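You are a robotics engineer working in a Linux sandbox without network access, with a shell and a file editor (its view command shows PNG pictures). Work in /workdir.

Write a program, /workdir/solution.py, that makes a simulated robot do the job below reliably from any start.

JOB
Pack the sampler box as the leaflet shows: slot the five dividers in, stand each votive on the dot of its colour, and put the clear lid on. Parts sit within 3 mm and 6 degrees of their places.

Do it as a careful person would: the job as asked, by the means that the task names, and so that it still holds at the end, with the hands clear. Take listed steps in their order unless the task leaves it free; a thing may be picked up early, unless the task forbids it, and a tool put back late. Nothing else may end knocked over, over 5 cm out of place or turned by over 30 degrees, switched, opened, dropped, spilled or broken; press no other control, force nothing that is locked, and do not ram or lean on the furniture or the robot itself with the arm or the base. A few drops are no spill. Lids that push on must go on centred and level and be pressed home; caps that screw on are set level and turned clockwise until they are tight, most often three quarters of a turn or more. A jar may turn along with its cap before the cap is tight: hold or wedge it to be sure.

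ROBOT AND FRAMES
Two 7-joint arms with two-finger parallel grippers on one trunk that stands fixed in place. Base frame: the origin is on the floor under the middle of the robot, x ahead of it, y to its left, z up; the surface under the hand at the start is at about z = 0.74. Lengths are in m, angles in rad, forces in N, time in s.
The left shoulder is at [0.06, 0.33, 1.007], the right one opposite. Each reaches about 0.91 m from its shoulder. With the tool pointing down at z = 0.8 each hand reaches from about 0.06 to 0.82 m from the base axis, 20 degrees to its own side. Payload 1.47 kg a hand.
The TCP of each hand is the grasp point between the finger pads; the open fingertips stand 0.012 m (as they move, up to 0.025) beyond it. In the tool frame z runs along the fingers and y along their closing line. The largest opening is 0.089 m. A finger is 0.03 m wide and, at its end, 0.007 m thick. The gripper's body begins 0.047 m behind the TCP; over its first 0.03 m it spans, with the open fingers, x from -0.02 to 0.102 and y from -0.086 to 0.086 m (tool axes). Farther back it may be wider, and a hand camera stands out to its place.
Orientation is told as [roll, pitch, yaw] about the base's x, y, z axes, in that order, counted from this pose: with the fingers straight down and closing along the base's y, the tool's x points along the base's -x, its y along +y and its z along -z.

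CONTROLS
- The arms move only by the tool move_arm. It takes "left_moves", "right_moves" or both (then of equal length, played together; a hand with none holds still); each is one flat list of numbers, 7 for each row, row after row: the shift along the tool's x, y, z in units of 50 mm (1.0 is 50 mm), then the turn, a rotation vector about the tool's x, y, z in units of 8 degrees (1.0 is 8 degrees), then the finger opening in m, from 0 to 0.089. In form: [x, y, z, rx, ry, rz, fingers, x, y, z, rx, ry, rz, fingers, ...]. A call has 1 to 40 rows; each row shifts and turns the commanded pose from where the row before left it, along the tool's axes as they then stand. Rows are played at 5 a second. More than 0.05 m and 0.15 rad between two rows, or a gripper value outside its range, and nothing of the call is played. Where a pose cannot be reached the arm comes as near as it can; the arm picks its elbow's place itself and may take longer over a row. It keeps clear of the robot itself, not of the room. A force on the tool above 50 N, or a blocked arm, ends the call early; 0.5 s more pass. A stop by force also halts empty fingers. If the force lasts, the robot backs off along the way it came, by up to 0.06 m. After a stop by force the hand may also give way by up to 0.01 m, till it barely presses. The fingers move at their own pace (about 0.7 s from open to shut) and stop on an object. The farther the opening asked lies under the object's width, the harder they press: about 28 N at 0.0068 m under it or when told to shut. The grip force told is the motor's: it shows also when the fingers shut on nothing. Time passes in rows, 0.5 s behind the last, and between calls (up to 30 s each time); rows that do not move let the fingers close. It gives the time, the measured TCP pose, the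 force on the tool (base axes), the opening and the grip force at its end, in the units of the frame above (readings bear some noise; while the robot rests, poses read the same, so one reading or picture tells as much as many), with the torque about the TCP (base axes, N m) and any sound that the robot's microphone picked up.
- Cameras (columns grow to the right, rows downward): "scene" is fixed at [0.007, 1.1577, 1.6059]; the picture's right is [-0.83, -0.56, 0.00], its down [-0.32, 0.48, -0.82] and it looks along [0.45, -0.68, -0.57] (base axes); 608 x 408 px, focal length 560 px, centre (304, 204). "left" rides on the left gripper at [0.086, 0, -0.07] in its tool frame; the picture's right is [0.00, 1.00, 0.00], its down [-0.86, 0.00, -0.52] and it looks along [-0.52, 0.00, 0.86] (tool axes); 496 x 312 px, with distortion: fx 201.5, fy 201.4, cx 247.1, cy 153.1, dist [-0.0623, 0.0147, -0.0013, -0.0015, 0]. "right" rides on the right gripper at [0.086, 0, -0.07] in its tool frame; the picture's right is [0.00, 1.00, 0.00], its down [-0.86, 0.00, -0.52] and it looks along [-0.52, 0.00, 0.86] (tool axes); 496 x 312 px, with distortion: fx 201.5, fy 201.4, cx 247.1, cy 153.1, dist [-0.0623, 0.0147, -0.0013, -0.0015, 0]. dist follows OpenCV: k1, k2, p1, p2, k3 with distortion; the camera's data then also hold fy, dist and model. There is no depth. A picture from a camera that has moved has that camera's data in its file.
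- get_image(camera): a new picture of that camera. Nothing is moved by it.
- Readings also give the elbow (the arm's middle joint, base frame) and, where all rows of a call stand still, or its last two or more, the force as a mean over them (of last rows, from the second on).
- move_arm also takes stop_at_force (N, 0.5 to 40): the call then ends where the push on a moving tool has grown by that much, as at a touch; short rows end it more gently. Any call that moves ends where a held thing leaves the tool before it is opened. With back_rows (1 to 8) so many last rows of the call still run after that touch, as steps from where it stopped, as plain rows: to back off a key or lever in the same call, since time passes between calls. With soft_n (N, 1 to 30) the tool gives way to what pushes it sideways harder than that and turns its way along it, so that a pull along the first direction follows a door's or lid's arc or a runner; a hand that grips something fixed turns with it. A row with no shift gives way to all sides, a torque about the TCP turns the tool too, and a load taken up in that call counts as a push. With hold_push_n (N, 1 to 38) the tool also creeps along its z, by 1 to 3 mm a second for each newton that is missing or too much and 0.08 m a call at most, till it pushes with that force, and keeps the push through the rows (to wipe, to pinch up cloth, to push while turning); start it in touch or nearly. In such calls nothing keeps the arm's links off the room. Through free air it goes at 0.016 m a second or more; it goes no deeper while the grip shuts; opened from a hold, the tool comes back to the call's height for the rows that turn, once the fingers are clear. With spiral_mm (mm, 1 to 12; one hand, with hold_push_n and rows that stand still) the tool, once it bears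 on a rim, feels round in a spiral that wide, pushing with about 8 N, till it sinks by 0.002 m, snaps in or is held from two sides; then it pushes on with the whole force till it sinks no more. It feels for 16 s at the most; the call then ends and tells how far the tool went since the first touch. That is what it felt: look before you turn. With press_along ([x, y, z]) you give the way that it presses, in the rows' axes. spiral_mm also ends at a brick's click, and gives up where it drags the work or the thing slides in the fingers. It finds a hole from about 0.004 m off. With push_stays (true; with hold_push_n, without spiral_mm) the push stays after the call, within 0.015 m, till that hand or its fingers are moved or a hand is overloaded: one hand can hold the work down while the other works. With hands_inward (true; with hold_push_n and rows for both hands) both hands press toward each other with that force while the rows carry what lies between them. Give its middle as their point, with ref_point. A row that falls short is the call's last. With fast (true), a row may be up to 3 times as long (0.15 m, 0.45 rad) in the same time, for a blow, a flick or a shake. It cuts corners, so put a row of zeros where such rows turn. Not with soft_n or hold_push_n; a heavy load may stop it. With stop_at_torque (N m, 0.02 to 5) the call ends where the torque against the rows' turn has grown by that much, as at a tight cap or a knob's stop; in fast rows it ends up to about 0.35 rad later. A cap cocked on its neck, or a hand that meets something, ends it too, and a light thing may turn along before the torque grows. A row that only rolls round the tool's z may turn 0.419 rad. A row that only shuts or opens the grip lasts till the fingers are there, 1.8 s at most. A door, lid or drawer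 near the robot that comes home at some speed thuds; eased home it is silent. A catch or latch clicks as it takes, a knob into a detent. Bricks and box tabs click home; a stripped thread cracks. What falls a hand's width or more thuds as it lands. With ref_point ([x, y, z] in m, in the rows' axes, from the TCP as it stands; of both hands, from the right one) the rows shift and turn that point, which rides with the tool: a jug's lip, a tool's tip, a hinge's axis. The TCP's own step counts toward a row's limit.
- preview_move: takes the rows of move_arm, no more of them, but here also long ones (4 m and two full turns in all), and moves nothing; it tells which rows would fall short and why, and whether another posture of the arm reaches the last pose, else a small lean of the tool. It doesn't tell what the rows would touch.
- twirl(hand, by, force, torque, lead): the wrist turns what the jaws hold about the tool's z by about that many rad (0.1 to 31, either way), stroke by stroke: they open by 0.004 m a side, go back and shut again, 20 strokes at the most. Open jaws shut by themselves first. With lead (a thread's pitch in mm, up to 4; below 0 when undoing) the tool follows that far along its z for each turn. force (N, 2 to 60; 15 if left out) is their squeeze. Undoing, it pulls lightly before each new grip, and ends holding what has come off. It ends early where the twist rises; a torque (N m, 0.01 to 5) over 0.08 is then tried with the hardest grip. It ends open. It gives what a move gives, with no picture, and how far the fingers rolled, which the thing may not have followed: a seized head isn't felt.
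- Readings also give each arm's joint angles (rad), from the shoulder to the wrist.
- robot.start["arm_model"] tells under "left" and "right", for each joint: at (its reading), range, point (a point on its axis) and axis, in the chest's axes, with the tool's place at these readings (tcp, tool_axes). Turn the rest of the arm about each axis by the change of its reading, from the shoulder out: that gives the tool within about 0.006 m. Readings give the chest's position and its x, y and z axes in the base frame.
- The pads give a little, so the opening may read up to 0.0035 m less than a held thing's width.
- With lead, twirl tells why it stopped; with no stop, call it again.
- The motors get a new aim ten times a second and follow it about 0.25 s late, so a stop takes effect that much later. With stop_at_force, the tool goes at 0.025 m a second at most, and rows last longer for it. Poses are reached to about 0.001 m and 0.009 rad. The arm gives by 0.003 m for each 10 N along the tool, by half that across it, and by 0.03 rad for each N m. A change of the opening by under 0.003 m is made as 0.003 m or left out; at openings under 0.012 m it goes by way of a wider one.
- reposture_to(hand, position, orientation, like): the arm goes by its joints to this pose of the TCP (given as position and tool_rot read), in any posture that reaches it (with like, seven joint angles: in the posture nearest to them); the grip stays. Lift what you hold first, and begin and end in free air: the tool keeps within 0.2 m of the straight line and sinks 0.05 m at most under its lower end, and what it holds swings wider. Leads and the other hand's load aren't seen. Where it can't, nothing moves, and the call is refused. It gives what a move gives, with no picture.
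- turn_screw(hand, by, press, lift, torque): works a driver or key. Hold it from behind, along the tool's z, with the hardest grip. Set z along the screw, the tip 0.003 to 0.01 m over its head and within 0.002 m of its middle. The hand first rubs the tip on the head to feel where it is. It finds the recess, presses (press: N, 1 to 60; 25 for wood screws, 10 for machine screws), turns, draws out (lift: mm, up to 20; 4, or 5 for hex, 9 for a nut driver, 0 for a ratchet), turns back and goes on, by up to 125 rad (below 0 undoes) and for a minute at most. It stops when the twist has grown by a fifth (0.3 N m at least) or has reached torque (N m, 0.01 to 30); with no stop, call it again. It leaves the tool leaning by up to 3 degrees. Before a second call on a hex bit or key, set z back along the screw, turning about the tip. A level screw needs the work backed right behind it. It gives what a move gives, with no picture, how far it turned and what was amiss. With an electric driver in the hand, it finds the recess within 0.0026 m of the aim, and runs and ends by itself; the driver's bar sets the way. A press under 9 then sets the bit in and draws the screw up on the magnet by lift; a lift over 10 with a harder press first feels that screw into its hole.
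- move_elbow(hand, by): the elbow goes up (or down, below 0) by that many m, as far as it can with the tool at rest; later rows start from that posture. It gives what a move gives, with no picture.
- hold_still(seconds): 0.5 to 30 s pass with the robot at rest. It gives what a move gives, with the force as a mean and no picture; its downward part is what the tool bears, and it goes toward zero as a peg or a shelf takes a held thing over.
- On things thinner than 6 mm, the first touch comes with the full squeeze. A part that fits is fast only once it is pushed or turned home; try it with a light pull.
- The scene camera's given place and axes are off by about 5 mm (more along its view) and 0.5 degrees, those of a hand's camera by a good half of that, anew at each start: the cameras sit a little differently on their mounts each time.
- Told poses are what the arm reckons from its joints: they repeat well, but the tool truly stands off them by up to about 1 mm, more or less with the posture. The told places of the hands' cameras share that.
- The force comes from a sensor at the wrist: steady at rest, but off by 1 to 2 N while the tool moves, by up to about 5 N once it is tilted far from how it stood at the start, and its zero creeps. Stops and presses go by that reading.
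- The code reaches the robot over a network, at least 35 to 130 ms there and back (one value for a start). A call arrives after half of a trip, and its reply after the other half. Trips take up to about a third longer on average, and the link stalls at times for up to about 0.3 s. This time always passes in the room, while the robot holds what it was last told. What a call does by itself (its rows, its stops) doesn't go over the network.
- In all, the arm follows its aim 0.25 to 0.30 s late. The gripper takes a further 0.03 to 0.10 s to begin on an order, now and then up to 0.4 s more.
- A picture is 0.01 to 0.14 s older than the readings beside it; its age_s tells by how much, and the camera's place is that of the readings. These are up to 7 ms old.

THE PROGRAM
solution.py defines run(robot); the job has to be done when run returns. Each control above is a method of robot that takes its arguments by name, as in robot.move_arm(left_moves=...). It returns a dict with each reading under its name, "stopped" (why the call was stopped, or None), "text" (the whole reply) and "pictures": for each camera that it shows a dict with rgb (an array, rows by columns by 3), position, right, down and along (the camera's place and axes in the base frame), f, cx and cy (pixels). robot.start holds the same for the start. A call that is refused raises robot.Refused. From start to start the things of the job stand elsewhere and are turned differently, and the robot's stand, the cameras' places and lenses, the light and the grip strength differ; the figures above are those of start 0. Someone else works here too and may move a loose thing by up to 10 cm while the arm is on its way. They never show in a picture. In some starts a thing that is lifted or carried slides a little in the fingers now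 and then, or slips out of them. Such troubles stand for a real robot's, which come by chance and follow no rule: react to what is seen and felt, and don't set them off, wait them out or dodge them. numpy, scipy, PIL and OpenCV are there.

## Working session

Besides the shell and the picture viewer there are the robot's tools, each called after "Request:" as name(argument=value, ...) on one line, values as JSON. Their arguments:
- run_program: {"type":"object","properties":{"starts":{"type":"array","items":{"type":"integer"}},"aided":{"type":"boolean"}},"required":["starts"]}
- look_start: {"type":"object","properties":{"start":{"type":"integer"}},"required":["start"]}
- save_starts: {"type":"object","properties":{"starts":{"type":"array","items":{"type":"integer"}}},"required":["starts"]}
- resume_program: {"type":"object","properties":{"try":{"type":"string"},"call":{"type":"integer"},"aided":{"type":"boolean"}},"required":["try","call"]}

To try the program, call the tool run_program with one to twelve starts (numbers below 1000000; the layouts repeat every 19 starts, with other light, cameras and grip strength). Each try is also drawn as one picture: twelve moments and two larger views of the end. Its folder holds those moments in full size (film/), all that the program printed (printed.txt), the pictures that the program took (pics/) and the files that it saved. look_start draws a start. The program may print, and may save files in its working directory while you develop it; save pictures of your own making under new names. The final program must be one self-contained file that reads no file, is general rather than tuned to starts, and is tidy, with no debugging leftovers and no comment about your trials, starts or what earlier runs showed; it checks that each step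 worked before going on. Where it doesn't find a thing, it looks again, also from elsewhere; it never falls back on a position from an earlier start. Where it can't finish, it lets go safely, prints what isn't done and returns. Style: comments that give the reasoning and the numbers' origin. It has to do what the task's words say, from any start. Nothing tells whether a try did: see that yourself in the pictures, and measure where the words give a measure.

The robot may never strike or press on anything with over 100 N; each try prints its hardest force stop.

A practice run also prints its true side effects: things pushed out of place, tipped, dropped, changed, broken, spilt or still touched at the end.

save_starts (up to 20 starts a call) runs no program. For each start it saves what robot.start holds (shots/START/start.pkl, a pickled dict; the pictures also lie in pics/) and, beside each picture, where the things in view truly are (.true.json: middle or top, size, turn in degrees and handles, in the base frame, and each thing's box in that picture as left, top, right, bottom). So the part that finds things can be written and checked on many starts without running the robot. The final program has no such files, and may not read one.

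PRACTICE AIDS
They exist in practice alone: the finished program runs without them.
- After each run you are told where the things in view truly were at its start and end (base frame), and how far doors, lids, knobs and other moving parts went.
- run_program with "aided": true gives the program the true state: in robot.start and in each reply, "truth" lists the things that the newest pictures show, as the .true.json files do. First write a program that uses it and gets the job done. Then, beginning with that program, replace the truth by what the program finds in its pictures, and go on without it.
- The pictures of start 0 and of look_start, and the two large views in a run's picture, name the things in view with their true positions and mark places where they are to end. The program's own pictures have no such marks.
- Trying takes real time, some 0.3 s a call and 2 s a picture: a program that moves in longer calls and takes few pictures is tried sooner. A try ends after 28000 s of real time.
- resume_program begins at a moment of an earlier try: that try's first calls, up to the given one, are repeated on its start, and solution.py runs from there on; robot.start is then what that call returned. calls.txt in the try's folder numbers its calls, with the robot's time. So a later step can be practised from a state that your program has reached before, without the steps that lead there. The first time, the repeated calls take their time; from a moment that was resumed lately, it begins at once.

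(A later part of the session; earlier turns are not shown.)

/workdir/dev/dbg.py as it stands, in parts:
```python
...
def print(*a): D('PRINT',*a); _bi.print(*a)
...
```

```bash
cd /workdir/dev; sed -n 420,640p parts/70_job.py
```

```text
        if arm.pose.p[2] - tool.p[2] > 0.012:
            raise Trouble("the votive met something on the way down")

    def set_votive_in(self, index):
        """True if the held votive could be stood in its cell."""
        arm = self.use(self.carrier)
        hold = arm.load.hold
        for look in range(3):
            gap, tool = self.best_pose(arm, hold, self.on_dot(index), Room(self.obstacles(), BOARD, NARROW))
            D('place gap %.1f' % (gap * 1e3))
            if gap < LEAST_GAP * 0.7:
                return False
            self.travel(arm, tool.shifted(UP * (OVER_ALL - FLOOR)))
            if look < 2:
                view, hold = self.see_held_votive(arm)
                self.find_box(view, [hold.moved(view.tool).hull()])
        self.lower(arm, tool)
        self.let_go(arm, NARROW, 0.085)
        self.votives.append(self.on_dot(index))
        view = arm.look()
        self.find_box(view)
        self.check_votive([view], index, self.votives.pop(), 0.0018)
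        return True

    def set_votive_aside(self):
        arm = self.use(self.carrier)
        if not self.places:
            self.note_places(arm)
        votive, tool = next(self.set_down_poses(arm, arm.load.hold, self.places), (None, None))
        if not votive:
            raise Trouble("there is no place to set the votive down")
        D('aside', V(votive))
        self.travel(arm, arm.lifted(tool))
        _, hold = self.see_held_votive(arm)
        votive, tool = next(self.set_down_poses(arm, hold, [votive, *self.places], None, 0.0), (votive, tool))
        self.travel(arm, tool.shifted(0.03 * UP))
        self.lower(arm, tool)
        self.let_go(arm, ROOMY, 0.06)
        self.votives.append(votive)

    def check_votive(self, views, index, guess, tolerance):
        """Count the cell as filled if its votive stands on the dot, else the votive as loose."""
        self.filled.pop(index, None)
        votive, fit = fit_top([in_front(view, guess, self.votives) for view in views], guess)
        off = np.linalg.norm(votive.middle - self.on_dot(index).middle)
        D('check', index, V(votive.moved(self.box.inverse())), F(fit), 'off %.1f' % (off * 1e3))
        votive.sure = fit.support > 0.55
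        if votive.sure and off < tolerance:
            self.filled[index] = votive.moved(self.box.inverse())
        else:
            self.votives.append(votive)

    def review_box(self):
        """Measure all packed votives again, from two sides."""
        views, hidden = [], [knob_hull(self.lid)] if self.closed else []
        for view in self.close_views(self.box @ (FLOOR * UP), 0.25, (-1.2, 1.2)):
            self.find_box(view, hidden)
            views.append(view.without(hidden))
        if not views:
            raise Trouble("the box is out of the arm's reach")
        for index, votive in list(self.filled.items()):
            self.check_votive(views, index, votive.moved(self.box), 0.0028 if self.closed else 0.0023)
        self.reviewed = True

    def stand_votive(self, index):
        """A far or toppled votive is first set down on the table, and then taken anew."""
        self.reviewed = False
        if not self.carrier:
            self.take_votive(index)
        if self.carrier.load.hold.colour != CELLS[index][1] or not self.set_votive_in(index):
            self.set_votive_aside()

    # ---- the lid
    def take_lid(self):
        self.find_lid()
        self.lid_home = self.lid_home or self.lid
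        room = Room(self.obstacles(but=self.lid), BOARD, 0.04)
        plans = []
        tilts, spins = np.radians([0, 8, 16, 24]), np.radians(np.arange(0, 360, 10))
        for arm, tilt, spin in itertools.product(self.arms, tilts, spins):
            top, axis = pinch(tilt, pinch_depth(tilt, 0.019))
            hold = Pose(top - KNOB_HIGH * axis, axes_along(axis) @ turn_z(spin))
            grasp, seat = self.lid @ hold.inverse(), self.lid_seat(arm, hold) @ hold.inverse()
            if all(arm.reaches(pose) and arm.reaches(pose.shifted(0.08 * UP)) and room.gap(pose) > 0.003
                   for pose in (grasp, seat)):
                cost = 10 * tilt + abs(np.cos(spin)) + 0.3 * (abs(arm.twist(grasp)) + abs(arm.twist(seat)))
                plans.append((cost, arm, hold))
        if not plans:
            raise Trouble("the lid is out of reach")
        _, arm, hold = min(plans, key=lambda plan: plan[0])
        self.use(arm).opening = 0.04
        self.travel(arm, (self.lid @ hold.inverse()).shifted(0.07 * UP))
        lid, fit = fit_lid([arm.look()], self.lid, [0.003, 0.003, 0.0005, 1e-6, 1e-6, 0.02], (4, 3, 2))
        D('lid before', P(lid), F(fit), 'hold', P(hold))
        if fit.support < 0.45:
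            raise Trouble("the lid is no longer where it was")
        self.closed = False
        self.take(arm, lid @ hold.inverse(), Load(hold, lid_hull(hold), (0.018, 0.028), LID_HAZE), 0.03)

    def lid_seat(self, arm, hold):
        return arm.handier(self.box @ Pose((LEDGE + LID_HIGH) * UP), hold)

    def put_lid_on(self):
        if not self.carrier:
            self.take_lid()
            if self.in_box(self.lid.p, 0.1) and self.lid.p[2] > LEDGE + LID_HIGH - 0.005:
                self.reviewed = False     # it lay on the box, so it may have struck the votives
                return
        arm = self.use(self.carrier)
        hold = arm.load.hold
        self.travel(arm, (self.lid_seat(arm, hold) @ hold.inverse()).shifted(UP * (OVER_ALL - LEDGE)))
        for look in range(7):
            arm.check_load()
            view = arm.look()
            held, fit = fit_held_lid(view, arm.load.hold)
            hold = view.tool.inverse() @ held
            self.find_box(view, [knob_hull(held)])
            seat = self.lid_seat(arm, hold)
            corners = lid_hull(seat.inverse() @ held) - lid_hull(Pose())
            D('held lid', P(hold), F(fit), 'rel', P(seat.inverse() @ held))
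            if look and np.abs(corners[::2, :2]).max() < 0.0008:
                break
            arm.move((seat @ hold.inverse()).shifted(UP * (RIM - LEDGE + 0.005)), step=0.012)
        tool = seat @ hold.inverse()
        arm.feel(arm.aim.at_height(tool.p[2] - 0.012), 10, 0.003)
        arm.check_load()
        D('lid down', P(tool.inverse() @ arm.pose), arm.reading[arm.side + '_force'], arm.reading[arm.side + '_wrist_torque'])
        if not -0.004 < arm.pose.p[2] - tool.p[2] < 0.005:
            raise Trouble("the lid did not go down over the rim")
        self.lid = seat
        self.let_go(arm, 0.04, 0.07)
        view = arm.look(LID_HAZE)
        self.find_box(view, [knob_hull(seat)])
        lid, fit = fit_lid([view], seat, [0.002, 0.002, 0.002, 0.02, 0.02, 0.02])
        D('lid on', P(self.lid_seat(arm, hold).inverse() @ lid), F(fit))
        if fit.support < 0.4 or np.abs(lid_hull(lid) - lid_hull(self.lid_seat(arm, hold))).max() > 0.005:
            raise Trouble("the lid does not sit on the box")
        self.closed, self.reviewed = True, False

    def take_lid_off(self):
        if not self.carrier:
            self.take_lid()
        arm = self.carrier
        self.lid = arm.handier(self.lid_home, arm.load.hold)
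        arm.load.taken_at = self.lid @ arm.load.hold.inverse()
        self.put_back()

    # ---- all in order
    def survey(self):
        for view in itertools.islice(self.wide_views([self.left]), 3):
            self.note_votives(view, Chart(*WHOLE_TABLE, 0.0025))
        self.surveyed = True

    def next_step(self):
        """The leaflet's first step that is still open, as (what it does, method, arguments)."""
        if self.carrier and self.carrier.load.troubles >= MOST_TROUBLES:
            return "put a part back to take it anew", self.put_back, []
        for arm in self.arms:
            if arm.mount is TOLD_MOUNT:
                return f"measure the {arm.side} camera", self.calibrate, [arm]
            if not self.surveyed:
                return "look for the votives", self.survey, []
        for index in sorted(set(range(len(SLOTS))) - self.slotted):
            return f"slot in divider {index + 1}", self.slot_divider, [index]
        empty = sorted(set(range(len(CELLS))) - set(self.filled))
        if self.lid_in_hand and not self.reviewed or self.closed and empty:
            return "take the lid off again", self.take_lid_off, []
        if empty:
            index = empty[0]
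            return f"stand votive {index + 1} ({CELLS[index][1]}) on its dot", self.stand_votive, [index]
        if not self.reviewed:
            return "check the packed box", self.review_box, []
        return None if self.closed else ("put the lid on", self.put_lid_on, [])

    def work(self):
        """Take step after step. Gives the step that could not be done, if any."""
        for arm in self.arms:
            with contextlib.suppress(Trouble):
                arm.reposture(self.parking(arm))
        tries = collections.Counter()
        while step := self.next_step():
            name, method, arguments = step
            tries[name] += 1
            if tries[name] > MOST_TRIES:
                return name
            try:
                method(*arguments)
            except Trouble as trouble:
                print(f"{name}: {trouble}")
                with contextlib.suppress(Trouble):    # the next try begins by rising as well
                    self.recover()
        return None

    def leave(self):
        """Put back what is still held, and take the hands away."""
        for _ in range(MOST_TROUBLES):
            try:
                if self.carrier:
                    self.put_back()
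                return self.park(self.working or self.left)
            except Trouble as trouble:
                print(f"take the hands away: {trouble}")


def run(robot):
    job = Job(robot)
    failed = job.work()
    job.leave()
    if failed:
        print(f"Not finished: could not {failed}. Dividers in: {len(job.slotted)} of {len(SLOTS)}; "
              f"votives on their dots: {len(job.filled)} of {len(CELLS)}; "
              f"lid {'on' if job.closed else 'not on'}.")
    else:
        print("The box is packed and closed.")
```

```bash
cd /workdir/dev; cat parts/40_votive.py; sed -n 1,110p parts/30_box.py
```

```text
# -------------------------------------------------------------- seeing the votives
class Votive:
    """A votive's colour, its middle, and its axis, which points to the wick."""

    def __init__(self, colour, middle, axis=UP):
        self.colour, self.middle, self.axis = colour, np.array(middle, float), np.array(axis, float)
        self.sure = False         # whether a close look has shown it so

    def moved(self, pose):
        return Votive(self.colour, pose @ self.middle, pose.R @ self.axis)

    def shifted(self, by):
        return self.moved(Pose(by))

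    @property
    def frame(self):
        return Pose(self.middle, axes_along(self.axis))

    @property
    def top(self):
        return self.middle + self.axis * VOTIVE_HIGH / 2

    @property
    def foot(self):
        return self.middle - self.axis * VOTIVE_HIGH / 2

    @property
    def upright(self):
        return self.axis[2] > np.cos(0.2)

    def rings(self, count, levels):
        """Points round its side, on rings from the foot to the top."""
        circle = ring(count) @ self.frame.R.T
        return line_between(self.foot + FOOT_RADIUS * circle, self.top + VOTIVE_RADIUS * circle,
                            np.linspace(0, 1, levels)[:, None, None]).reshape(-1, 3)

    def hull(self):
        return self.rings(16, 2)

    def cloud(self):
        return np.r_[self.rings(40, 6), [self.top + WICK * self.axis]]

    def edges(self, view):
        return cone_edges(view, self.foot, self.top, FOOT_RADIUS, VOTIVE_RADIUS, self.colour)

    def top_edges(self, count, inside=None):
        """The rim of its top when it stands, halfway round the bevel."""
        circle = ring(count)
        return Edges(self.top - BEVEL / 2 * UP + (VOTIVE_RADIUS - 0.7 * BEVEL) * circle,
                     np.cross(UP, circle), circle, inside)


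def nearest_votive(votives, colour, place, within):
    near = [votive for votive in votives
            if votive.colour == colour and np.linalg.norm((votive.middle - place)[:2]) < within]
    return min(near, key=lambda votive: np.linalg.norm(votive.middle - place), default=None)


def in_front(view, votive, others):
    """The view without those of the other votives that could hide this one."""
    distance = np.linalg.norm(votive.middle - view.camera.p)
    return view.without([other.hull() for other in others
                         if 0.025 < np.linalg.norm(other.middle - votive.middle) < 0.2
                         and np.linalg.norm(other.middle - view.camera.p) < distance])


def fit_votive(views, guess, spread, error=0.008):
    """Fit a votive's place and axis; spread is for x, y, z and two angles of tilt."""
    axes = axes_along(guess.axis)

    def votive(x):
        return Votive(guess.colour, guess.middle + x[:3], unit(axes @ [x[3], x[4], 1.0]))

    nearest = min(np.linalg.norm(view.camera.p - guess.middle) for view in views)
    reach = max(error * views[0].focal[0] / nearest, 2.0)
    fit = Fit(views, lambda x, view: votive(x).edges(view), np.zeros(5), spread,
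              [*np.geomspace(reach, 2.0, 4)])
    return votive(fit.x), fit


def fit_top(views, guess):
    """Fit the rim of a standing votive's top, which is all that shows of it in the box."""
    fit = Fit(views, lambda x, _: [guess.shifted(np.r_[x, 0.0]).top_edges(40)],
              np.zeros(2), [0.004, 0.004], (5, 3, 2, 2))
    return guess.shifted(np.r_[fit.x, 0.0]), fit


STANDING = [0.01, 0.01, 0.004, 1e-6, 1e-6]
TOPPLED = [0.01, 0.01, 0.008, 0.5, 0.5]
KNOWN_LEVEL = [0.003, 0.003, 0.0002, 0.005, 0.005]
KNOWN_TILT = [0.004, 0.004, 0.0005, 0.01, 0.01]


def wick_shows(view, votive):
    """Whether a line sticks out of the top. A wick stands out by 20 grey levels or more, grain by 7."""
    to_eye = unit(view.camera.p - votive.top)
    across = np.arange(-10, 11)[:, None] * 0.0005 * unit(np.cross(to_eye, votive.axis))
    pixels = view.project(votive.top + np.linspace(0.002, 0.006, 5)[:, None, None] * votive.axis + across)
    colours = view.sample(view.rgb, pixels, cv2.INTER_CUBIC).mean(0)
    ridge = np.sum((colours[6:-6] - colours[:-12]) * (colours[6:-6] - colours[12:]), axis=1)
    return to_eye @ votive.axis > -0.15 and view.sees(pixels).all() and ridge.max() > 14 ** 2


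def colour_spills(view, votive):
    """Whether its colour goes on 4 mm beyond the outline, as where a leaning one is taken for upright."""
    foot, top = votive.foot - 0.004 * votive.axis, votive.top + 0.004 * votive.axis
    pixels = view.project(np.concatenate([
        edges.points[np.broadcast_to(edges.shown, len(edges.points))]
        for edges in cone_edges(view, foot, top, FOOT_RADIUS + 0.004, VOTIVE_RADIUS + 0.004)]))
    spilt = view.sample(view.masks[votive.colour], pixels) * view.sees(pixels)
    return votive.colour != "white" and spilt.mean() > 0.1        # white's mask holds the table as well


def colour_middle(views, guess):
    """The place near the guess that lies most in the middle of its colour in all the views."""
    places = guess.middle + np.array(list(itertools.product(np.arange(-0.024, 0.025, 0.002), repeat=3)))
    merit = 0.0
    for view in views:
        mask = view.masks["bright"] if guess.colour == "white" else view.lax_masks[guess.colour]
        blur = 0.8 * VOTIVE_RADIUS * view.focal[0] / np.linalg.norm(view.camera.p - guess.middle)
        merit += view.sample(cv2.GaussianBlur(mask * view.clear, (0, 0), blur), view.project(places))
    return places[merit.argmax()]


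def fit_any_votive(views, guess):
    """The best fit of a votive near this one, standing or toppled in any direction."""
    def best_of(middles, axes, error):
        tries = [fit_votive(views, Votive(guess.colour, middle, axis),
                            STANDING if abs(axis[2]) == 1 else TOPPLED, error)
                 for middle, axis in itertools.product(middles, axes)]
        return max(tries, key=lambda pair: pair[1].support + 0.1 * (abs(pair[0].axis[2]) > 0.9999)
                   + 0.2 * any(wick_shows(view, pair[0]) for view in views))

    # A toppled votive lies flat or leans on something: 70 degrees is near enough to both.
    votive, fit = best_of([guess.middle, colour_middle(views, guess)],
                          [UP, guess.axis, *unit(ring(8) + 0.36 * UP)], 0.008)
    # Its wick and its taper tell its top from its foot.
    for error in (0.012, 0.004):
        votive, fit = best_of([votive.middle], [UP, -UP, votive.axis, -votive.axis], error)
    return votive, fit


def colour_patches(view, chart, mask):
    """How well a votive's patch of this mask fits at each place (0 to about 0.6).

    Whether it stands or lies, a votive fills a disc 29 mm above the table. Taking off
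    the wider surroundings leaves no peak on a large sheet.
    """
    share = view.sample(view.masks[mask] * view.clear, view.project(chart.points(TABLE + 0.029)))
    return (cv2.GaussianBlur(share, (0, 0), 0.010 / chart.step)
            - cv2.GaussianBlur(share, (0, 0), 0.030 / chart.step))


def white_tops(view, chart):
    """The share of a top's rim that is sharp and lighter within; shadows are soft."""
    pixels = view.project(chart.points(TABLE + 0.054))
    light = np.log(view.sample(view.balanced[..., 2].copy(), pixels) + 0.05)
    white = view.sample(view.masks["white"] * view.clear, pixels)
    within, beyond = VOTIVE_RADIUS - 0.0035, VOTIVE_RADIUS + 0.0025
    share = sum(np.clip(10 * (chart.shifted(light, within * out) - chart.shifted(light, beyond * out)), -1, 1)
                * chart.shifted(white, within * out) for out in ring(20)) / 20
    return cv2.GaussianBlur(share, (0, 0), 0.002 / chart.step)


def votive_hints(view, chart, toppled_white):
    """Standing votives at the places where there seem to be any, the likeliest first."""
    merits = [(colour, colour_patches(view, chart, colour) / 0.27) for colour in PAINTS]
    merits.append(("white", white_tops(view, chart) / 0.72))
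    if toppled_white:
        merits.append(("white", colour_patches(view, chart, "bright") / 0.4))
    hints = []
    for colour, merit in merits:
        peaks = (merit > 1) & (merit == ndimage.maximum_filter(merit, round(0.04 / chart.step)))
        hints += [(merit[i, j], Votive(colour, [*chart.xy[i, j], TABLE + 0.029]))
                  for i, j in np.argwhere(peaks)]
    return [votive for _, votive in sorted(hints, key=lambda hint: -hint[0])]


# ------------------------------------------------------------------ seeing the box
def cell_point(box, index, z):
    return box @ np.r_[CELLS[index][0], z]


def slot_pose(box, index):
    """Where a divider belongs: the middle of its top edge, with x along it."""
    middle, angle, _ = SLOTS[index]
    return box @ flat_pose(*middle, angle, FLOOR + DIVIDER_HIGH)


def box_edges(box, view, filled=(), slotted=()):
    """The rims of the free dots, the box's outline and its dividers' tops in this view."""
    eye, circle, edges = box.inverse() @ view.camera.p, ring(20), []
    # A dot shows where the line of sight clears the walls and the dividers.
    fences = [(axis, sign * (RIM_HALF[axis] - 0.008)) for axis in (0, 1) for sign in (-1, 1)]
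    fences += [(int(SLOTS[index][2] == LONG), SLOTS[index][0].sum()) for index in slotted]
    for index, (xy, colour) in enumerate(CELLS):
        points = np.r_[xy, FLOOR] + DOT_RADIUS * circle
        at_rim = line_between(points, eye, (RIM - FLOOR) / (eye[2] - FLOOR))
        shown = np.all([(at_rim[:, axis] - at) * np.sign(xy[axis] - at) > 0.003
                        for axis, at in fences], axis=0)
        edges.append(Edges(box @ points, np.cross(UP, circle) @ box.R.T, circle @ box.R.T, colour,
                           shown=shown & (index not in filled)))
    for axis, sign in itertools.product((0, 1), (-1, 1)):
        out, along = sign * np.eye(3)[axis], np.eye(3)[1 - axis]
        # Of the rim, the ledge and the foot, the outermost in the picture is the outline.
        half, z = max([(RIM_HALF, RIM), (BASE_HALF, LEDGE), (BASE_HALF, TABLE)],
                      key=lambda edge: (edge[0][axis] - eye @ out) / (eye[2] - edge[1]))
        middle, span = out * half[axis] + z * UP, along * (half[1 - axis] - 0.008)
        edges.append(Edges(box @ line_points(middle - span, middle + span, 24),
                           box.R @ along, box.R @ out, "brown"))
    for index, side in itertools.product(slotted, (-1, 1)):
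        slot, cells = slot_pose(box, index), round(SLOTS[index][2] / PITCH)
        along = (np.arange(cells)[:, None] - (cells - 1) / 2) * PITCH + np.linspace(-0.018, 0.018, 6)
        points = along.reshape(-1, 1) * [1, 0, 0] + [0, side * DIVIDER_THICK / 2, 0]
        edges.append(Edges(slot @ points, slot.R[:, 0], side * slot.R[:, 1], brighter=True))
    return edges


def fit_box(view, box, filled, slotted):
    """Fit the box. Its votives (filled: by cell, in its frame) hide some of it, but their tops help."""
    around = view.without([votive.moved(box).hull() for votive in filled.values()])

    def model(x, part):
        if part is around:
            return box_edges(flat_pose(*x), view, filled, slotted)
        return [votive.moved(flat_pose(*x)).top_edges(16, votive.colour) for votive in filled.values()]

    fit = Fit([around, view] if filled else [around], model, [*box.p[:2], box.yaw], [0.01, 0.01, 0.1])
    return flat_pose(*fit.x), fit


def search_box(view, filled=()):
    """The box's rough pose by its colour pattern (dots, or the tops of votives), or None."""
    chart = Chart([0.25, -0.45], [0.9, 0.45], 0.004)
    layers = {}
    for z in (FLOOR, FLOOR + VOTIVE_HIGH):
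        pixels = view.project(chart.points(z))
        for colour in PAINTS:
            layers[colour, z] = cv2.blur(view.sample(view.masks[colour] * view.clear, pixels), (4, 4))
    brown = view.sample(view.masks["brown"], view.project(chart.points(RIM)))
    rim = block_corners([-0.05, -0.082], [0.05, 0.082]).tolist() + [[-0.108, 0], [0.108, 0]]
    best, box = 6.5, None         # of 10 coloured cells and 2 for the brown walls
    for yaw in np.arange(0, 2 * np.pi if filled else np.pi, np.radians(3)):
        axes = turn_z(yaw)[:2, :2]
        score = sum(chart.shifted(layers[colour, FLOOR + VOTIVE_HIGH * (index in filled)], axes @ xy)
                    for index, (xy, colour) in enumerate(CELLS) if colour != "white")
        score += sum(chart.shifted(brown, axes @ xy) for xy in rim) / 3
        if score.max() > best:
            best = score.max()
            box = flat_pose(*chart.xy[np.unravel_index(score.argmax(), score.shape)], yaw)
    return box


def fit_mount(views, mount, box):
    """The camera's true place on the hand, from views of the empty box from several sides."""
    def model(x, view):
        view.camera = view.tool @ mount.nudged(x[3:])
        return box_edges(flat_pose(*x[:3]), view)

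    # The task puts the mount's error at about 3 mm and 0.3 degrees.
    fit = Fit(views, model, [*box.p[:2], box.yaw, 0, 0, 0, 0, 0, 0],
              [0.01, 0.01, 0.1] + [0.003] * 3 + [0.005] * 3, (7, 5, 3, 2, 2))
    return mount.nudged(fit.x[3:]), flat_pose(*fit.x[:3]), fit


# ------------------------------------------------------------- seeing the dividers
NOTCH = 0.0056                    # width of a notch's or a groove's funnel at its mouth


def divider_hull(pose, length):
    return pose @ block_corners([-length / 2, -DIVIDER_THICK / 2, -DIVIDER_HIGH],
                                [length / 2, DIVIDER_THICK / 2, 0.0])


def divider_stops(length):
    """Where along a divider its bright top face begins and ends, by turns."""
    cuts = [-PITCH, 0.0, PITCH] if length == LONG else []
    return [-length / 2] + [cut + side * NOTCH / 2 for cut in cuts for side in (-1, 1)] + [length / 2]


def divider_edges(pose, length):
    """The sides and the ends of a divider's top face; pose is that face's middle."""
    stops = divider_stops(length)
    x_axis, y_axis = pose.R.T[:2]
    edges = []
    for side, ends in ((-1, stops[::2]), (1, stops[1::2])):
        y = side * DIVIDER_THICK / 2
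        flank = [line_points([start + 0.002, y, 0], [end - 0.002, y, 0], int((end - start) / 0.004))
```

```bash
cd /workdir; grep -nE "mount|plan|near|held|lowered|check|placed|TROUBLE|Trouble|rouble" runs/048_start508/dbg.txt | cut -c1-190 | head -120
```

```text
14:mount left [-1.   6.1  3.4  7.3 -1.8 -6.9] (611.2 -99.1 0.0 | 0.00 0.00 98.59) sup 0.95 n 1502
60:mount right [-0.8 -2.9  3.9 -3.3  3.  -5. ] (612.4 -97.7 0.0 | 0.00 0.00 98.74) sup 0.98 n 1575
97:held (0.3 0.1 12.1 | -179.96 -9.13 -0.23) sup 0.79 n 33 rel (0.5 0.3 42.1 | -0.01 -0.03 0.30)
101:held (0.3 0.2 12.1 | -179.96 -9.14 -0.25) sup 0.74 n 31 rel (0.2 0.2 34.6 | -0.03 -0.02 -0.24)
107:  [pic 20 right view_of/<genexpr>/check_divider t=139 cpu=11]
120:held (0.3 0.1 12.0 | -179.97 -9.12 -0.19) sup 0.74 n 31 rel (0.0 1.2 42.5 | 0.08 -0.12 0.10)
124:held (0.3 0.0 12.0 | -179.98 -9.12 -0.13) sup 0.74 n 31 rel (0.1 1.1 35.4 | 0.06 -0.13 0.07)
128:held (0.3 0.1 12.0 | -179.97 -9.12 -0.17) sup 0.74 n 31 rel (0.4 0.0 35.4 | 0.08 -0.13 0.10)
134:  [pic 25 right view_of/<genexpr>/check_divider t=174 cpu=12]
147:held (1.1 -0.0 11.4 | 179.97 -9.15 0.17) sup 0.91 n 29 rel (0.5 0.5 41.9 | 0.00 0.04 -0.37)
151:held (1.0 -0.0 11.4 | 179.98 -9.15 0.13) sup 1.00 n 32 rel (-0.7 0.3 34.4 | -0.00 0.13 0.17)
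155:held (1.0 -0.1 11.4 | 179.96 -9.14 0.24) sup 0.88 n 28 rel (-0.6 0.4 34.6 | 0.00 0.11 0.07)
159:held (1.0 -0.0 11.3 | 179.98 -9.14 0.12) sup 0.91 n 29 rel (-0.6 0.2 34.6 | 0.00 0.11 0.18)
163:held (1.0 -0.0 11.3 | 179.98 -9.14 0.14) sup 0.88 n 28 rel (-0.6 0.6 34.5 | -0.21 0.04 -0.16)
167:held (1.0 -0.1 11.3 | 179.97 -9.14 0.16) sup 0.88 n 28 rel (-0.6 0.6 34.6 | -0.22 0.05 -0.20)
174:  [pic 33 right view_of/<genexpr>/check_divider t=212 cpu=14]
203:held (1.0 -0.3 11.4 | 179.96 -9.15 0.27) sup 0.78 n 25 rel (-0.6 1.3 41.3 | 0.17 -0.39 -0.42)
207:held (1.1 -0.2 11.4 | 179.98 -9.15 0.14) sup 0.84 n 27 rel (-0.0 0.3 35.5 | 0.04 0.08 0.20)
213:  [pic 41 right view_of/<genexpr>/check_divider t=264 cpu=18]
234:  mv r n=7 t=295.5 p=[593.0, -370.8, 845.5] miss=[-0.1, -0.0, 1.9] [0.2, -0.0, -0.2] F=[-0.7, 0.2, -0.3] w=0.0000/20 el=[0.21, -0.33, 1.26] q=[0.0, 0.4, -0.1, 2.0, -0.2, 0.8, 1.6] as=0.0
235:PRINT slot in divider 5: the right arm: stopped in row 6 (right hand): the held thing left the tool; the commanded pose is now the measured one
275:held (1.0 0.1 12.3 | -179.96 -9.16 -0.24) sup 0.97 n 31 rel (-0.3 -0.0 42.2 | -0.16 -0.07 0.00)
279:held (1.0 0.2 12.2 | -179.95 -9.16 -0.31) sup 0.97 n 31 rel (-0.2 0.1 34.8 | -0.15 -0.07 0.07)
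285:  [pic 59 right view_of/<genexpr>/check_divider t=377 cpu=30]
300:plan left blue(742.0 151.8 772.8 | 0.00 0.00 1.00)! hold blue(2.6 0.0 30.4 | -0.17 0.00 -0.98) gap 8.8
308:near blue(742.0 151.8 772.8 | 0.00 0.00 1.00) rise 0.2
318:  [pic 63 left see_held_votive/set_votive_aside/stand_votive t=417 cpu=36]
319:held blue(-2.2 0.5 30.6 | -0.18 -0.00 -0.98) sup 1.00 n 30
322:lowered (0.4 -0.2 -0.4 | 0.03 0.19 -0.06) [-0.6, -0.6, 1.2]
328:plan left blue(743.2 220.4 770.8 | -0.00 0.00 1.00)! hold blue(0.0 0.0 30.6 | 0.00 0.00 -1.00) gap 12.0
334:near blue(742.0 218.9 772.3 | -0.00 0.00 1.00) rise 0.7
343:  [pic 66 left see_held_votive/set_votive_aside/stand_votive t=454 cpu=44]
344:held blue(-1.5 0.7 30.9 | -0.00 0.00 -1.00) sup 0.82 n 23
347:lowered (0.3 -0.4 -0.6 | 0.06 0.20 0.14) [-0.4, -0.7, 1.0]
355:plan right blue(371.7 28.3 764.4 | 0.00 0.00 1.00)! hold blue(0.0 0.0 32.6 | 0.00 0.00 -1.00) gap 12.0
360:near blue(373.0 28.7 763.7 | -0.00 0.00 1.00) rise 1.3
368:  [pic 69 right see_held_votive/set_votive_in/stand_votive t=490 cpu=47]
369:held blue(-0.5 0.2 32.4 | -0.00 -0.00 -1.00) sup 0.96 n 27
373:  [pic 70 right see_held_votive/set_votive_in/stand_votive t=491 cpu=48]
374:held blue(-0.5 0.2 32.4 | -0.00 -0.00 -1.00) sup 0.96 n 27
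379:lowered (0.4 -0.2 -0.6 | -0.15 0.02 0.14) [0.0, 0.1, 0.3]
384:check 0 blue(-77.8 -52.5 772.0 | 0.00 0.00 1.00) sup 0.70 n 28 off 0.5
404:plan left green(608.1 153.1 771.6 | 0.00 -0.00 1.00)! hold green(-7.4 0.0 35.9 | 0.34 0.00 -0.94) gap 12.0
414:near green(608.1 152.2 772.1 | 0.00 -0.00 1.00) rise 0.9
422:  [pic 75 left see_held_votive/set_votive_in/stand_votive t=535 cpu=51]
423:held green(-8.6 0.4 35.3 | 0.34 0.01 -0.94) sup 0.84 n 26
427:  [pic 76 left see_held_votive/set_votive_in/stand_votive t=537 cpu=52]
428:held green(-8.6 0.4 35.3 | 0.34 0.00 -0.94) sup 0.87 n 27
433:lowered (0.3 1.1 -0.0 | 0.06 0.22 -0.00) [-0.3, -0.4, 0.3]
438:check 1 green(-28.5 -51.8 772.0 | 0.00 0.00 1.00) sup 0.80 n 32 off 2.5
440:plan right green(666.4 -119.6 772.0 | 0.00 0.00 1.00)! hold green(0.0 0.0 32.6 | 0.00 0.00 -1.00) gap 5.9
444:near green(666.4 -119.6 772.0 | 0.00 0.00 1.00) rise 0.0
452:  [pic 79 right see_held_votive/set_votive_in/stand_votive t=570 cpu=55]
453:held green(0.6 0.5 32.4 | -0.00 -0.00 -1.00) sup 0.93 n 26
457:  [pic 80 right see_held_votive/set_votive_in/stand_votive t=572 cpu=56]
458:held green(0.5 0.4 32.4 | -0.00 -0.00 -1.00) sup 0.93 n 26
463:lowered (-0.0 -0.8 -0.7 | -0.05 0.01 0.14) [0.0, 0.1, 0.3]
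468:check 1 green(-25.7 -51.9 772.0 | 0.00 0.00 1.00) sup 0.75 n 30 off 0.3
475:plan left yellow(675.6 85.0 773.7 | 0.00 0.00 1.00)! hold yellow(-3.4 0.0 34.8 | 0.17 0.00 -0.98) gap 7.3
483:near yellow(676.3 84.3 775.0 | 0.00 0.00 1.00) rise -2.0
491:  [pic 84 left see_held_votive/set_votive_in/stand_votive t=609 cpu=59]
492:held yellow(-4.8 0.6 33.8 | 0.17 0.00 -0.99) sup 0.97 n 30
496:  [pic 85 left see_held_votive/set_votive_in/stand_votive t=611 cpu=60]
497:held yellow(-4.7 0.6 33.7 | 0.17 0.00 -0.99) sup 0.90 n 28
502:lowered (0.7 0.1 -0.7 | -0.04 0.15 -0.16) [-0.2, -0.7, 0.6]
507:check 2 yellow(23.3 -52.4 772.0 | 0.00 0.00 1.00) sup 0.80 n 32 off 2.7
508:plan left yellow(658.8 -68.6 772.0 | 0.00 0.00 1.00)! hold yellow(-3.4 0.0 34.8 | 0.17 0.00 -0.98) gap 6.1
512:near yellow(659.2 -70.4 776.0 | 0.00 0.00 1.00) rise -4.0
520:  [pic 88 left see_held_votive/set_votive_in/stand_votive t=638 cpu=63]
521:held yellow(-4.9 0.6 34.2 | 0.18 -0.00 -0.98) sup 0.63 n 19
526:  [pic 89 left see_held_votive/set_votive_in/stand_votive t=641 cpu=63]
527:held yellow(-4.5 1.0 34.2 | 0.18 0.00 -0.98) sup 0.66 n 21
532:lowered (1.8 0.3 -4.4 | 0.08 0.36 -0.18) [-0.3, -0.7, 0.4]
537:check 2 yellow(25.1 -52.3 772.0 | 0.00 0.00 1.00) sup 0.68 n 27 off 0.9
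538:plan left red(801.3 157.9 773.7 | -0.00 -0.00 1.00)! hold red(-7.4 0.0 35.9 | 0.34 0.00 -0.94) gap 12.0
544:near red(801.2 157.6 773.2 | 0.00 0.00 1.00) rise -0.2
552:  [pic 92 left see_held_votive/set_votive_in/stand_votive t=670 cpu=65]
553:held red(-9.2 0.6 35.2 | 0.34 0.00 -0.94) sup 0.74 n 23
557:  [pic 93 left see_held_votive/set_votive_in/stand_votive t=673 cpu=65]
558:held red(-9.3 0.6 35.2 | 0.34 0.00 -0.94) sup 0.77 n 24
563:lowered (1.0 0.3 -0.3 | -0.03 0.15 -0.19) [-0.3, -0.4, 0.4]
568:check 3 red(75.3 -51.9 772.0 | 0.00 0.00 1.00) sup 0.97 n 39 off 2.7
569:plan left red(650.7 -17.0 772.0 | 0.00 0.00 1.00)! hold red(0.0 0.0 32.6 | 0.00 0.00 -1.00) gap 5.9
574:near red(650.7 -17.0 772.0 | 0.00 0.00 1.00) rise 0.0
582:  [pic 96 left see_held_votive/set_votive_in/stand_votive t=699 cpu=70]
583:held red(-2.2 0.4 31.7 | -0.00 0.00 -1.00) sup 0.86 n 24
587:  [pic 97 left see_held_votive/set_votive_in/stand_votive t=701 cpu=70]
588:held red(-2.3 0.3 31.7 | -0.00 0.00 -1.00) sup 0.75 n 21
593:lowered (0.4 -0.1 -0.5 | -0.07 0.04 -0.15) [-0.3, -0.5, 0.4]
598:check 3 red(75.6 -52.2 772.0 | 0.00 0.00 1.00) sup 0.75 n 30 off 2.4
599:plan left red(651.4 -16.8 772.0 | 0.00 0.00 1.00)! hold red(0.0 0.0 32.6 | 0.00 0.00 -1.00) gap 5.9
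604:near red(651.4 -16.8 772.0 | 0.00 0.00 1.00) rise 0.0
612:  [pic 100 left see_held_votive/set_votive_in/stand_votive t=726 cpu=76]
613:held red(-3.4 -0.0 32.5 | -0.00 0.00 -1.00) sup 0.69 n 20
617:  [pic 101 left see_held_votive/set_votive_in/stand_votive t=727 cpu=76]
618:held red(-3.5 -0.0 32.4 | -0.00 0.00 -1.00) sup 0.72 n 21
623:lowered (0.1 -0.1 0.4 | 0.03 0.06 0.23) [-0.4, -0.3, 0.7]
628:check 3 red(75.3 -52.9 772.0 | 0.00 0.00 1.00) sup 0.78 n 31 off 2.8
629:plan left red(651.9 -17.0 772.0 | 0.00 0.00 1.00)! hold red(0.0 0.0 32.6 | 0.00 0.00 -1.00) gap 5.9
634:near red(651.9 -17.0 772.0 | 0.00 0.00 1.00) rise 0.0
642:  [pic 104 left see_held_votive/set_votive_in/stand_votive t=752 cpu=81]
643:held red(-2.7 0.6 32.2 | -0.00 0.00 -1.00) sup 0.79 n 23
647:  [pic 105 left see_held_votive/set_votive_in/stand_votive t=754 cpu=82]
648:held red(-2.8 0.0 32.3 | -0.00 0.00 -1.00) sup 0.76 n 22
653:lowered (0.4 0.1 -0.5 | 0.04 0.05 -0.11) [-0.1, -0.5, 0.3]
658:check 3 red(75.6 -53.0 772.0 | 0.00 0.00 1.00) sup 0.78 n 31 off 2.6
659:plan left red(651.9 -17.0 772.0 | 0.00 0.00 1.00)! hold red(0.0 0.0 32.6 | 0.00 0.00 -1.00) gap 5.9
664:near red(651.9 -17.0 772.0 | 0.00 0.00 1.00) rise 0.0
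672:  [pic 108 left see_held_votive/set_votive_in/stand_votive t=778 cpu=86]
673:held red(-2.8 0.4 32.1 | -0.00 0.00 -1.00) sup 0.83 n 24
677:  [pic 109 left see_held_votive/set_votive_in/stand_votive t=779 cpu=86]
678:held red(-2.6 0.5 32.0 | -0.00 0.00 -1.00) sup 0.79 n 23
683:lowered (0.4 -0.2 -0.7 | 0.05 0.24 -0.11) [0.0, -0.5, 0.6]
688:check 3 red(75.9 -52.9 772.0 | 0.00 0.00 1.00) sup 0.75 n 30 off 2.3
689:plan left red(651.6 -16.6 772.0 | 0.00 0.00 1.00)! hold red(0.0 0.0 32.6 | 0.00 0.00 -1.00) gap 5.9
697:plan left red(675.9 220.8 770.7 | 0.00 0.00 1.00)! hold red(0.0 0.0 32.6 | 0.00 0.00 -1.00) gap 7.5
703:near red(675.0 218.9 771.8 | 0.00 0.00 1.00) rise 1.2
711:  [pic 113 left see_held_votive/set_votive_in/stand_votive t=814 cpu=94]
712:held red(4.2 1.8 32.2 | -0.00 0.00 -1.00) sup 0.48 n 14
717:  [pic 114 left see_held_votive/set_votive_in/stand_votive t=816 cpu=94]
```

```bash
cd /workdir; cat > /tmp/st.py <<'E'
import re,glob,numpy as np
num=r'(-?\d+\.?\d*)'
rows=[]
for f in sorted(glob.glob('runs/04[0-8]_start*/dbg.txt')):
    plan=None; held=None; res={'left':[],'right':[]}; mounts={}
    for l in open(f):
        if l.startswith('mount'):
            mounts[l.split()[1]]=re.search(r'\[(.*?)\]',l).group(1)
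        if l.startswith('plan '):
            m=re.search(r'hold \w+\(%s %s %s'%(num,num,num),l); plan=(l.split()[1],np.array([float(x) for x in m.groups()])); held=None
        m=re.match(r'held [a-z]+\(%s %s %s'%(num,num,num),l)
        if m: held=np.array([float(x) for x in m.groups()])
        if l.startswith('check') and plan and held is not None:
            off=float(l.split()[-1]); res[plan[0]].append([*(held-plan[1])[:2],off]); held=None
    for s in res:
        if len(res[s])>=2:
            a=np.array(res[s]); print(f[5:17],s[0],'n=%2d'%len(a),'dx %5.1f dy %5.1f'%tuple(np.median(a[:,:2],0)),'off med %.1f max %.1f'%(np.median(a[:,2]),a[:,2].max()),'|',' '.join(mounts.get(s,'').split()))
E
python3 /tmp/st.py | tail -90
```

```text
044_start142 l n=12 dx  -0.1 dy   0.4 off med 0.8 max 1.7 | 1.3 3.1 0.1 1.5 5.8 -6.6
044_start144 l n=12 dx  -0.3 dy   0.1 off med 0.9 max 1.6 | 3.1 -0.8 -1. 1.6 -0.2 -1.1
044_start308 l n=12 dx   0.0 dy   0.2 off med 0.7 max 1.3 | 0.7 -2.9 2.8 -1.1 4.7 -4.
044_start322 l n=10 dx  -0.5 dy   0.3 off med 1.0 max 2.0 | -1.3 0.4 0.6 0.5 -0.2 -7.4
044_start322 r n= 3 dx   0.4 dy   0.4 off med 1.0 max 1.1 | 0.3 0.8 -4.3 0.6 -1. -3.8
044_start335 l n=13 dx  -0.3 dy   0.3 off med 1.2 max 2.9 | 2.2 1.7 1.2 -0.8 1.3 -1.4
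044_start335 r n= 4 dx  -0.3 dy   0.3 off med 0.5 max 0.8 | -0.3 2.4 -0.1 1.4 -2.2 2.
044_start356 l n=10 dx   0.9 dy   0.5 off med 1.1 max 2.0 | 2.2 0.6 6.1 -2.6 0.6 -6.2
044_start356 r n= 4 dx  -0.1 dy   0.2 off med 1.1 max 1.2 | -0.9 0.3 -5.6 -1.8 5.7 0.4
044_start360 l n= 9 dx  -0.3 dy   0.1 off med 0.7 max 1.1 | -2.2 0.8 4.4 -2.5 -0.5 1.
044_start360 r n= 3 dx   0.2 dy  -0.7 off med 0.9 max 1.4 | -0. 0.4 -0.5 -4.5 3.5 6.8
044_start366 l n= 7 dx  -0.4 dy   0.2 off med 0.7 max 1.2 | -0.5 2. -0.1 1.6 -0.8 2.9
044_start370 l n=12 dx  -0.2 dy  -0.1 off med 0.6 max 1.0 | 2.9 4.2 -1.3 -3.3 -3.2 -2.9
044_start371 l n=12 dx  -0.1 dy  -0.1 off med 0.8 max 1.3 | -2.3 1.2 3.8 -3.4 -2.7 2.2
044_start377 l n= 7 dx  -0.1 dy   0.6 off med 0.9 max 2.3 | 2.8 0.3 -8.4 2.2 -5.3 -4.9
044_start377 r n= 8 dx   0.1 dy   0.1 off med 1.1 max 1.9 | 2.9 0.4 0.5 3.5 5.6 -6.4
044_start411 l n=11 dx   0.4 dy   0.4 off med 0.7 max 1.2 | -3.9 0.2 1.4 -3. 1.5 -3.2
044_start411 r n= 2 dx  -1.1 dy   0.5 off med 1.4 max 1.8 | -1. 4.8 -1.3 4. -2.9 -4.9
045_start366 l n=12 dx   0.1 dy   0.2 off med 0.8 max 1.3 | -0.4 1.6 -0.2 0.3 -0.6 3.8
045_start420 l n=12 dx   0.0 dy  -0.1 off med 0.6 max 1.0 | -0.6 1.7 -4.5 -1.2 -0.8 0.8
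045_start423 l n=12 dx   0.6 dy   0.2 off med 0.8 max 1.4 | -1.6 0.6 4.9 4.2 -0.4 -5.7
045_start425 l n=12 dx   0.2 dy  -0.1 off med 0.8 max 1.5 | 1.4 -0.9 6.7 -6.3 -1.3 -1.
045_start430 l n= 9 dx   0.5 dy  -0.1 off med 0.8 max 1.5 | -1.2 -0.5 3.6 -8. 7.2 -2.1
045_start430 r n= 3 dx   0.1 dy  -0.3 off med 1.3 max 1.3 | 0.7 3.1 -3.8 -3.1 1.4 -2.
045_start432 l n=10 dx   0.2 dy   0.0 off med 0.9 max 1.1 | -0.1 3.3 1.9 -2.3 4.2 -4.4
045_start432 r n= 2 dx   0.3 dy   0.3 off med 0.6 max 0.9 | -0.2 -4.5 0.2 -0.5 5.3 -2.
045_start436 l n= 7 dx   0.5 dy   0.1 off med 1.1 max 1.2 | 3.5 -1.4 3.9 -3.1 6.1 -0.4
045_start436 r n= 5 dx   0.8 dy   0.5 off med 1.1 max 1.6 | 1.4 -1.1 1.4 -1.7 0.6 -7.4
046_start420 l n=11 dx   0.0 dy   0.2 off med 0.7 max 1.4 | -0.2 1.5 -4.4 -1.7 -2. -0.8
046_start439 l n=11 dx  -0.5 dy   0.5 off med 0.7 max 1.4 | 0.2 1. 0.2 -3. 3.1 -5.8
046_start440 l n=13 dx   0.2 dy   0.3 off med 0.8 max 2.1 | -1.2 -3.7 -6.8 1. 4.8 -3.8
046_start441 l n=12 dx   0.2 dy   0.3 off med 1.1 max 1.4 | 0.1 1.8 -1.6 2.5 0.6 -4.
046_start443 l n=13 dx   0.4 dy  -0.1 off med 0.8 max 2.5 | -1.2 -2. 2.4 -8. 11.6 3.4
046_start444 l n=12 dx  -0.4 dy   0.1 off med 0.6 max 1.0 | -0.4 3. -0.6 1.3 5.3 -4.1
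046_start445 l n=12 dx  -0.4 dy   0.0 off med 1.0 max 1.7 | -0.8 -0.2 -3. -2.8 5.3 -1.3
046_start446 l n=12 dx  -0.6 dy   0.1 off med 0.8 max 1.7 | -1.1 1.9 2.3 -2.2 2. -1.1
048_start508 l n= 8 dx  -2.1 dy   0.5 off med 2.5 max 2.8 | -1. 6.1 3.4 7.3 -1.8 -6.9
048_start508 r n= 2 dx   0.0 dy   0.3 off med 0.4 max 0.5 | -0.8 -2.9 3.9 -3.3 3. -5.
```

```bash
cd /workdir/dev; sed -n 1,135p parts/50_arm.py; grep -n "def nudged" -A8 parts/10_head.py; grep -n "TOLD_MOUNT" parts/*.py
```

```text
# -------------------------------------------------------------------------- motion
# From the arm's model: the lengths from shoulder to elbow and on to the wrist, the angle
# by which the forearm's axis dips under that second line, and where the wrist's middle
# lies from the TCP. Of the full span of 0.649 m the last 15 mm are left unused, since an
# arm that is almost straight is slow and coarse.
UPPER_ARM, FOREARM, FOREARM_DIP = 0.2977, 0.3512, 0.2225
WRIST_BACK, WRIST_SIDE, ARM_SPAN = 0.247, 0.076, 0.634
# The last joint ends at 3.05 rad, and beyond 2.45 rad the arm swings its elbow out
# to spare it, which could bring the forearm to the wall beside the table.
MOST_TWIST = 2.45
# That wall stands as near as y = -0.51, and the elbow's housing reaches 0.1 m from its middle.
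ELBOW_LIMIT = -0.37
POST_GAP = 0.21                   # an elbow nearer to the base axis meets the post between the shoulders
NEAREST = 0.27                    # and so may the camera of a hand whose x is less than this
OVER_ALL = BOARD + VOTIVE_HIGH + WICK + 0.010     # what is carried passes above this height
CARRY_HEIGHT = TABLE + 0.135      # the TCP's least height on the way; it also gives a good view


class Load:
    """What a hand holds: its pose or Votive and its corners, both in the tool's frame.

    widths are the openings between which the fingers may come to rest on it.
    """

    def __init__(self, hold, hull, widths, haze=0.0):
        self.hold, self.hull, self.widths, self.haze = hold, hull, widths, haze
        self.taken_at = None      # the tool's pose when it was taken
        self.troubles = 0         # how often something has gone wrong with it in this grip


class Arm:
    """One arm with its camera.

    The tool's orientation is planned as a lean from the vertical and a twist about
    it. Twist 0 has the camera on the side away from the shoulder, which is the middle
    of the last joint's range; paths never twist through the half turn. lane(arm) gives
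    the range of y in which the hand and the wrist have to stay.
    """

    def __init__(self, robot, side, lane):
        self.robot, self.side, self.lane = robot, side, lane
        start = robot.start
        model = start["arm_model"][side]
        chest = Pose(start["chest position"], np.array(start["chest axes"]).T)
        self.shoulder = chest @ model["point"][0]
        self.first_joint_sense = np.sign(model["axis"][0][2])
        self.last_joint_sense = -np.sign(np.dot(model["axis"][6], model["tool_axes"][2]))
        self.reading = start
        self.slides = []          # how far along its view from TOLD_MOUNT each picture was told
        self.aim = self.tool_at(start["pictures"][side])      # the commanded pose, from which rows count
        self.opening = WIDE_OPEN
        self.mount, self.tint = TOLD_MOUNT, None      # both are measured in the first pictures
        self.load = None
        self.unreached = []       # poses of which the arm has fallen short

    @property
    def pose(self):
        turned = Rotation.from_euler("xyz", self.reading[self.side + "_tool_rot"])
        return Pose(self.reading[self.side + "_position"], turned.as_matrix() @ TOOL_DOWN)

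    @property
    def width(self):
        return self.reading[self.side + "_grip_width"]

    @property
    def force(self):
        return np.array(self.reading[self.side + "_force"])

    @property
    def joints(self):
        return self.reading[self.side + "_joint angles"]

    def tool_at(self, picture):
        """The tool's pose by the camera's told place, which has less noise than the tool's reading.

        That place may lie some mm along the view from TOLD_MOUNT; the readings tell how far.
        """
        camera = camera_pose(picture)
        self.slides.append(((self.pose @ TOLD_MOUNT).inverse() @ camera.p)[2])
        return camera @ Pose(-np.median(self.slides) * UP) @ TOLD_MOUNT.inverse()

    def bearing(self, point):
        return np.arctan2(point[1] - self.shoulder[1], point[0] - self.shoulder[0])

    def posed(self, point, twist=0.0, lean=0.0):
        """The tool at a point with this twist, leaning away from the shoulder."""
        bearing = self.bearing(point)
        return Pose(point, turn(lean * heading(bearing - np.pi / 2))
                    @ turn_z(bearing + np.pi + twist) @ TOOL_DOWN)

    def posture(self, pose):
        """With the elbow up: the span from shoulder to wrist, the wrist's bend, the twist, the elbow."""
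        along = pose.R[:, 2]
        flange = forearm = pose.p - WRIST_BACK * along - self.shoulder
        for _ in range(4):
            side = unit(forearm - along * (forearm @ along))
            wrist = flange - WRIST_SIDE * side
            span, out = np.linalg.norm(wrist), unit(wrist)
            cosine = (span ** 2 + FOREARM ** 2 - UPPER_ARM ** 2) / (2 * span * FOREARM)
            dip, down = np.arccos(np.clip(cosine, -1, 1)), -unit(UP - out * out[2])
            forearm = np.cos(dip + FOREARM_DIP) * out + np.sin(dip + FOREARM_DIP) * down
        twist = np.arctan2(np.cross(pose.R[:, 0], side) @ along, pose.R[:, 0] @ side)
        bend = np.arccos(np.clip(forearm @ along, -1, 1)) * np.sign(side @ out)
        return span, bend, twist, self.shoulder + wrist - FOREARM * (np.cos(dip) * out + np.sin(dip) * down)

    def twist(self, pose):
        return self.posture(pose)[2]

    def elbow_aside(self):
        """How far the elbow stands from where it would be at its highest."""
        return np.linalg.norm(self.reading[self.side + "_elbow"] - self.posture(self.pose)[3])

    def reaches(self, pose):
        low, high = self.lane(self)
        hand = (pose.p, pose @ (-WRIST_BACK * UP))
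        if pose.p[0] < NEAREST or not all(low < point[1] < high for point in hand):
            return False
        # A wrist that is nearly straight swings wildly for a small turn of the tool.
        span, bend, twist, elbow = self.posture(pose)
        return (0.22 < span < ARM_SPAN and bend > 0.35 and abs(twist) < MOST_TWIST
                and elbow[1] > ELBOW_LIMIT and np.linalg.norm(elbow[:2]) > POST_GAP
                and not any(np.linalg.norm(pose.step_to(other) / np.repeat([0.05, 0.5], 3)) < 1
                            for other in self.unreached))

    def handier(self, place, hold):
        """This place for a held thing or the same turned by half a turn, whichever suits the arm."""
        def cost(pose):
            tool = pose @ hold.inverse()
            as_now = tool.R[:, 0] @ self.aim.R[:, 0] > 0.99
            return abs(self.twist(tool)) + 10 * (not self.reaches(tool)) - as_now

        return min(place, place @ Pose(R=turn_z(np.pi)), key=cost)

    def path(self, start, goal, step, turn_step):
        """Poses along a straight line, with the twist kept within the last joint's range."""
118:    def nudged(self, step):
119-        """Shifted by step[:3] and turned by step[3:], both along its own axes."""
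120-        return self @ Pose(step[:3], turn(step[3:]))
121-
122-    def step_to(self, other):
123-        between = self.inverse() @ other
124-        return np.r_[between.p, Rotation.from_matrix(between.R).as_rotvec()]
125-
126-    @property
parts/10_head.py:157:TOLD_MOUNT = Pose([0.0863, 0.0, -0.0698], turn([0.0, np.radians(-31.15), 0.0]) @ turn_z(np.pi / 2))
parts/50_arm.py:49:        self.slides = []          # how far along its view from TOLD_MOUNT each picture was told
parts/50_arm.py:52:        self.mount, self.tint = TOLD_MOUNT, None      # both are measured in the first pictures
parts/50_arm.py:76:        That place may lie some mm along the view from TOLD_MOUNT; the readings tell how far.
parts/50_arm.py:79:        self.slides.append(((self.pose @ TOLD_MOUNT).inverse() @ camera.p)[2])
parts/50_arm.py:80:        return camera @ Pose(-np.median(self.slides) * UP) @ TOLD_MOUNT.inverse()
parts/60_scene.py:140:            mount, box, fit = fit_mount(views, TOLD_MOUNT, guess)
parts/70_job.py:578:            if arm.mount is TOLD_MOUNT:
```

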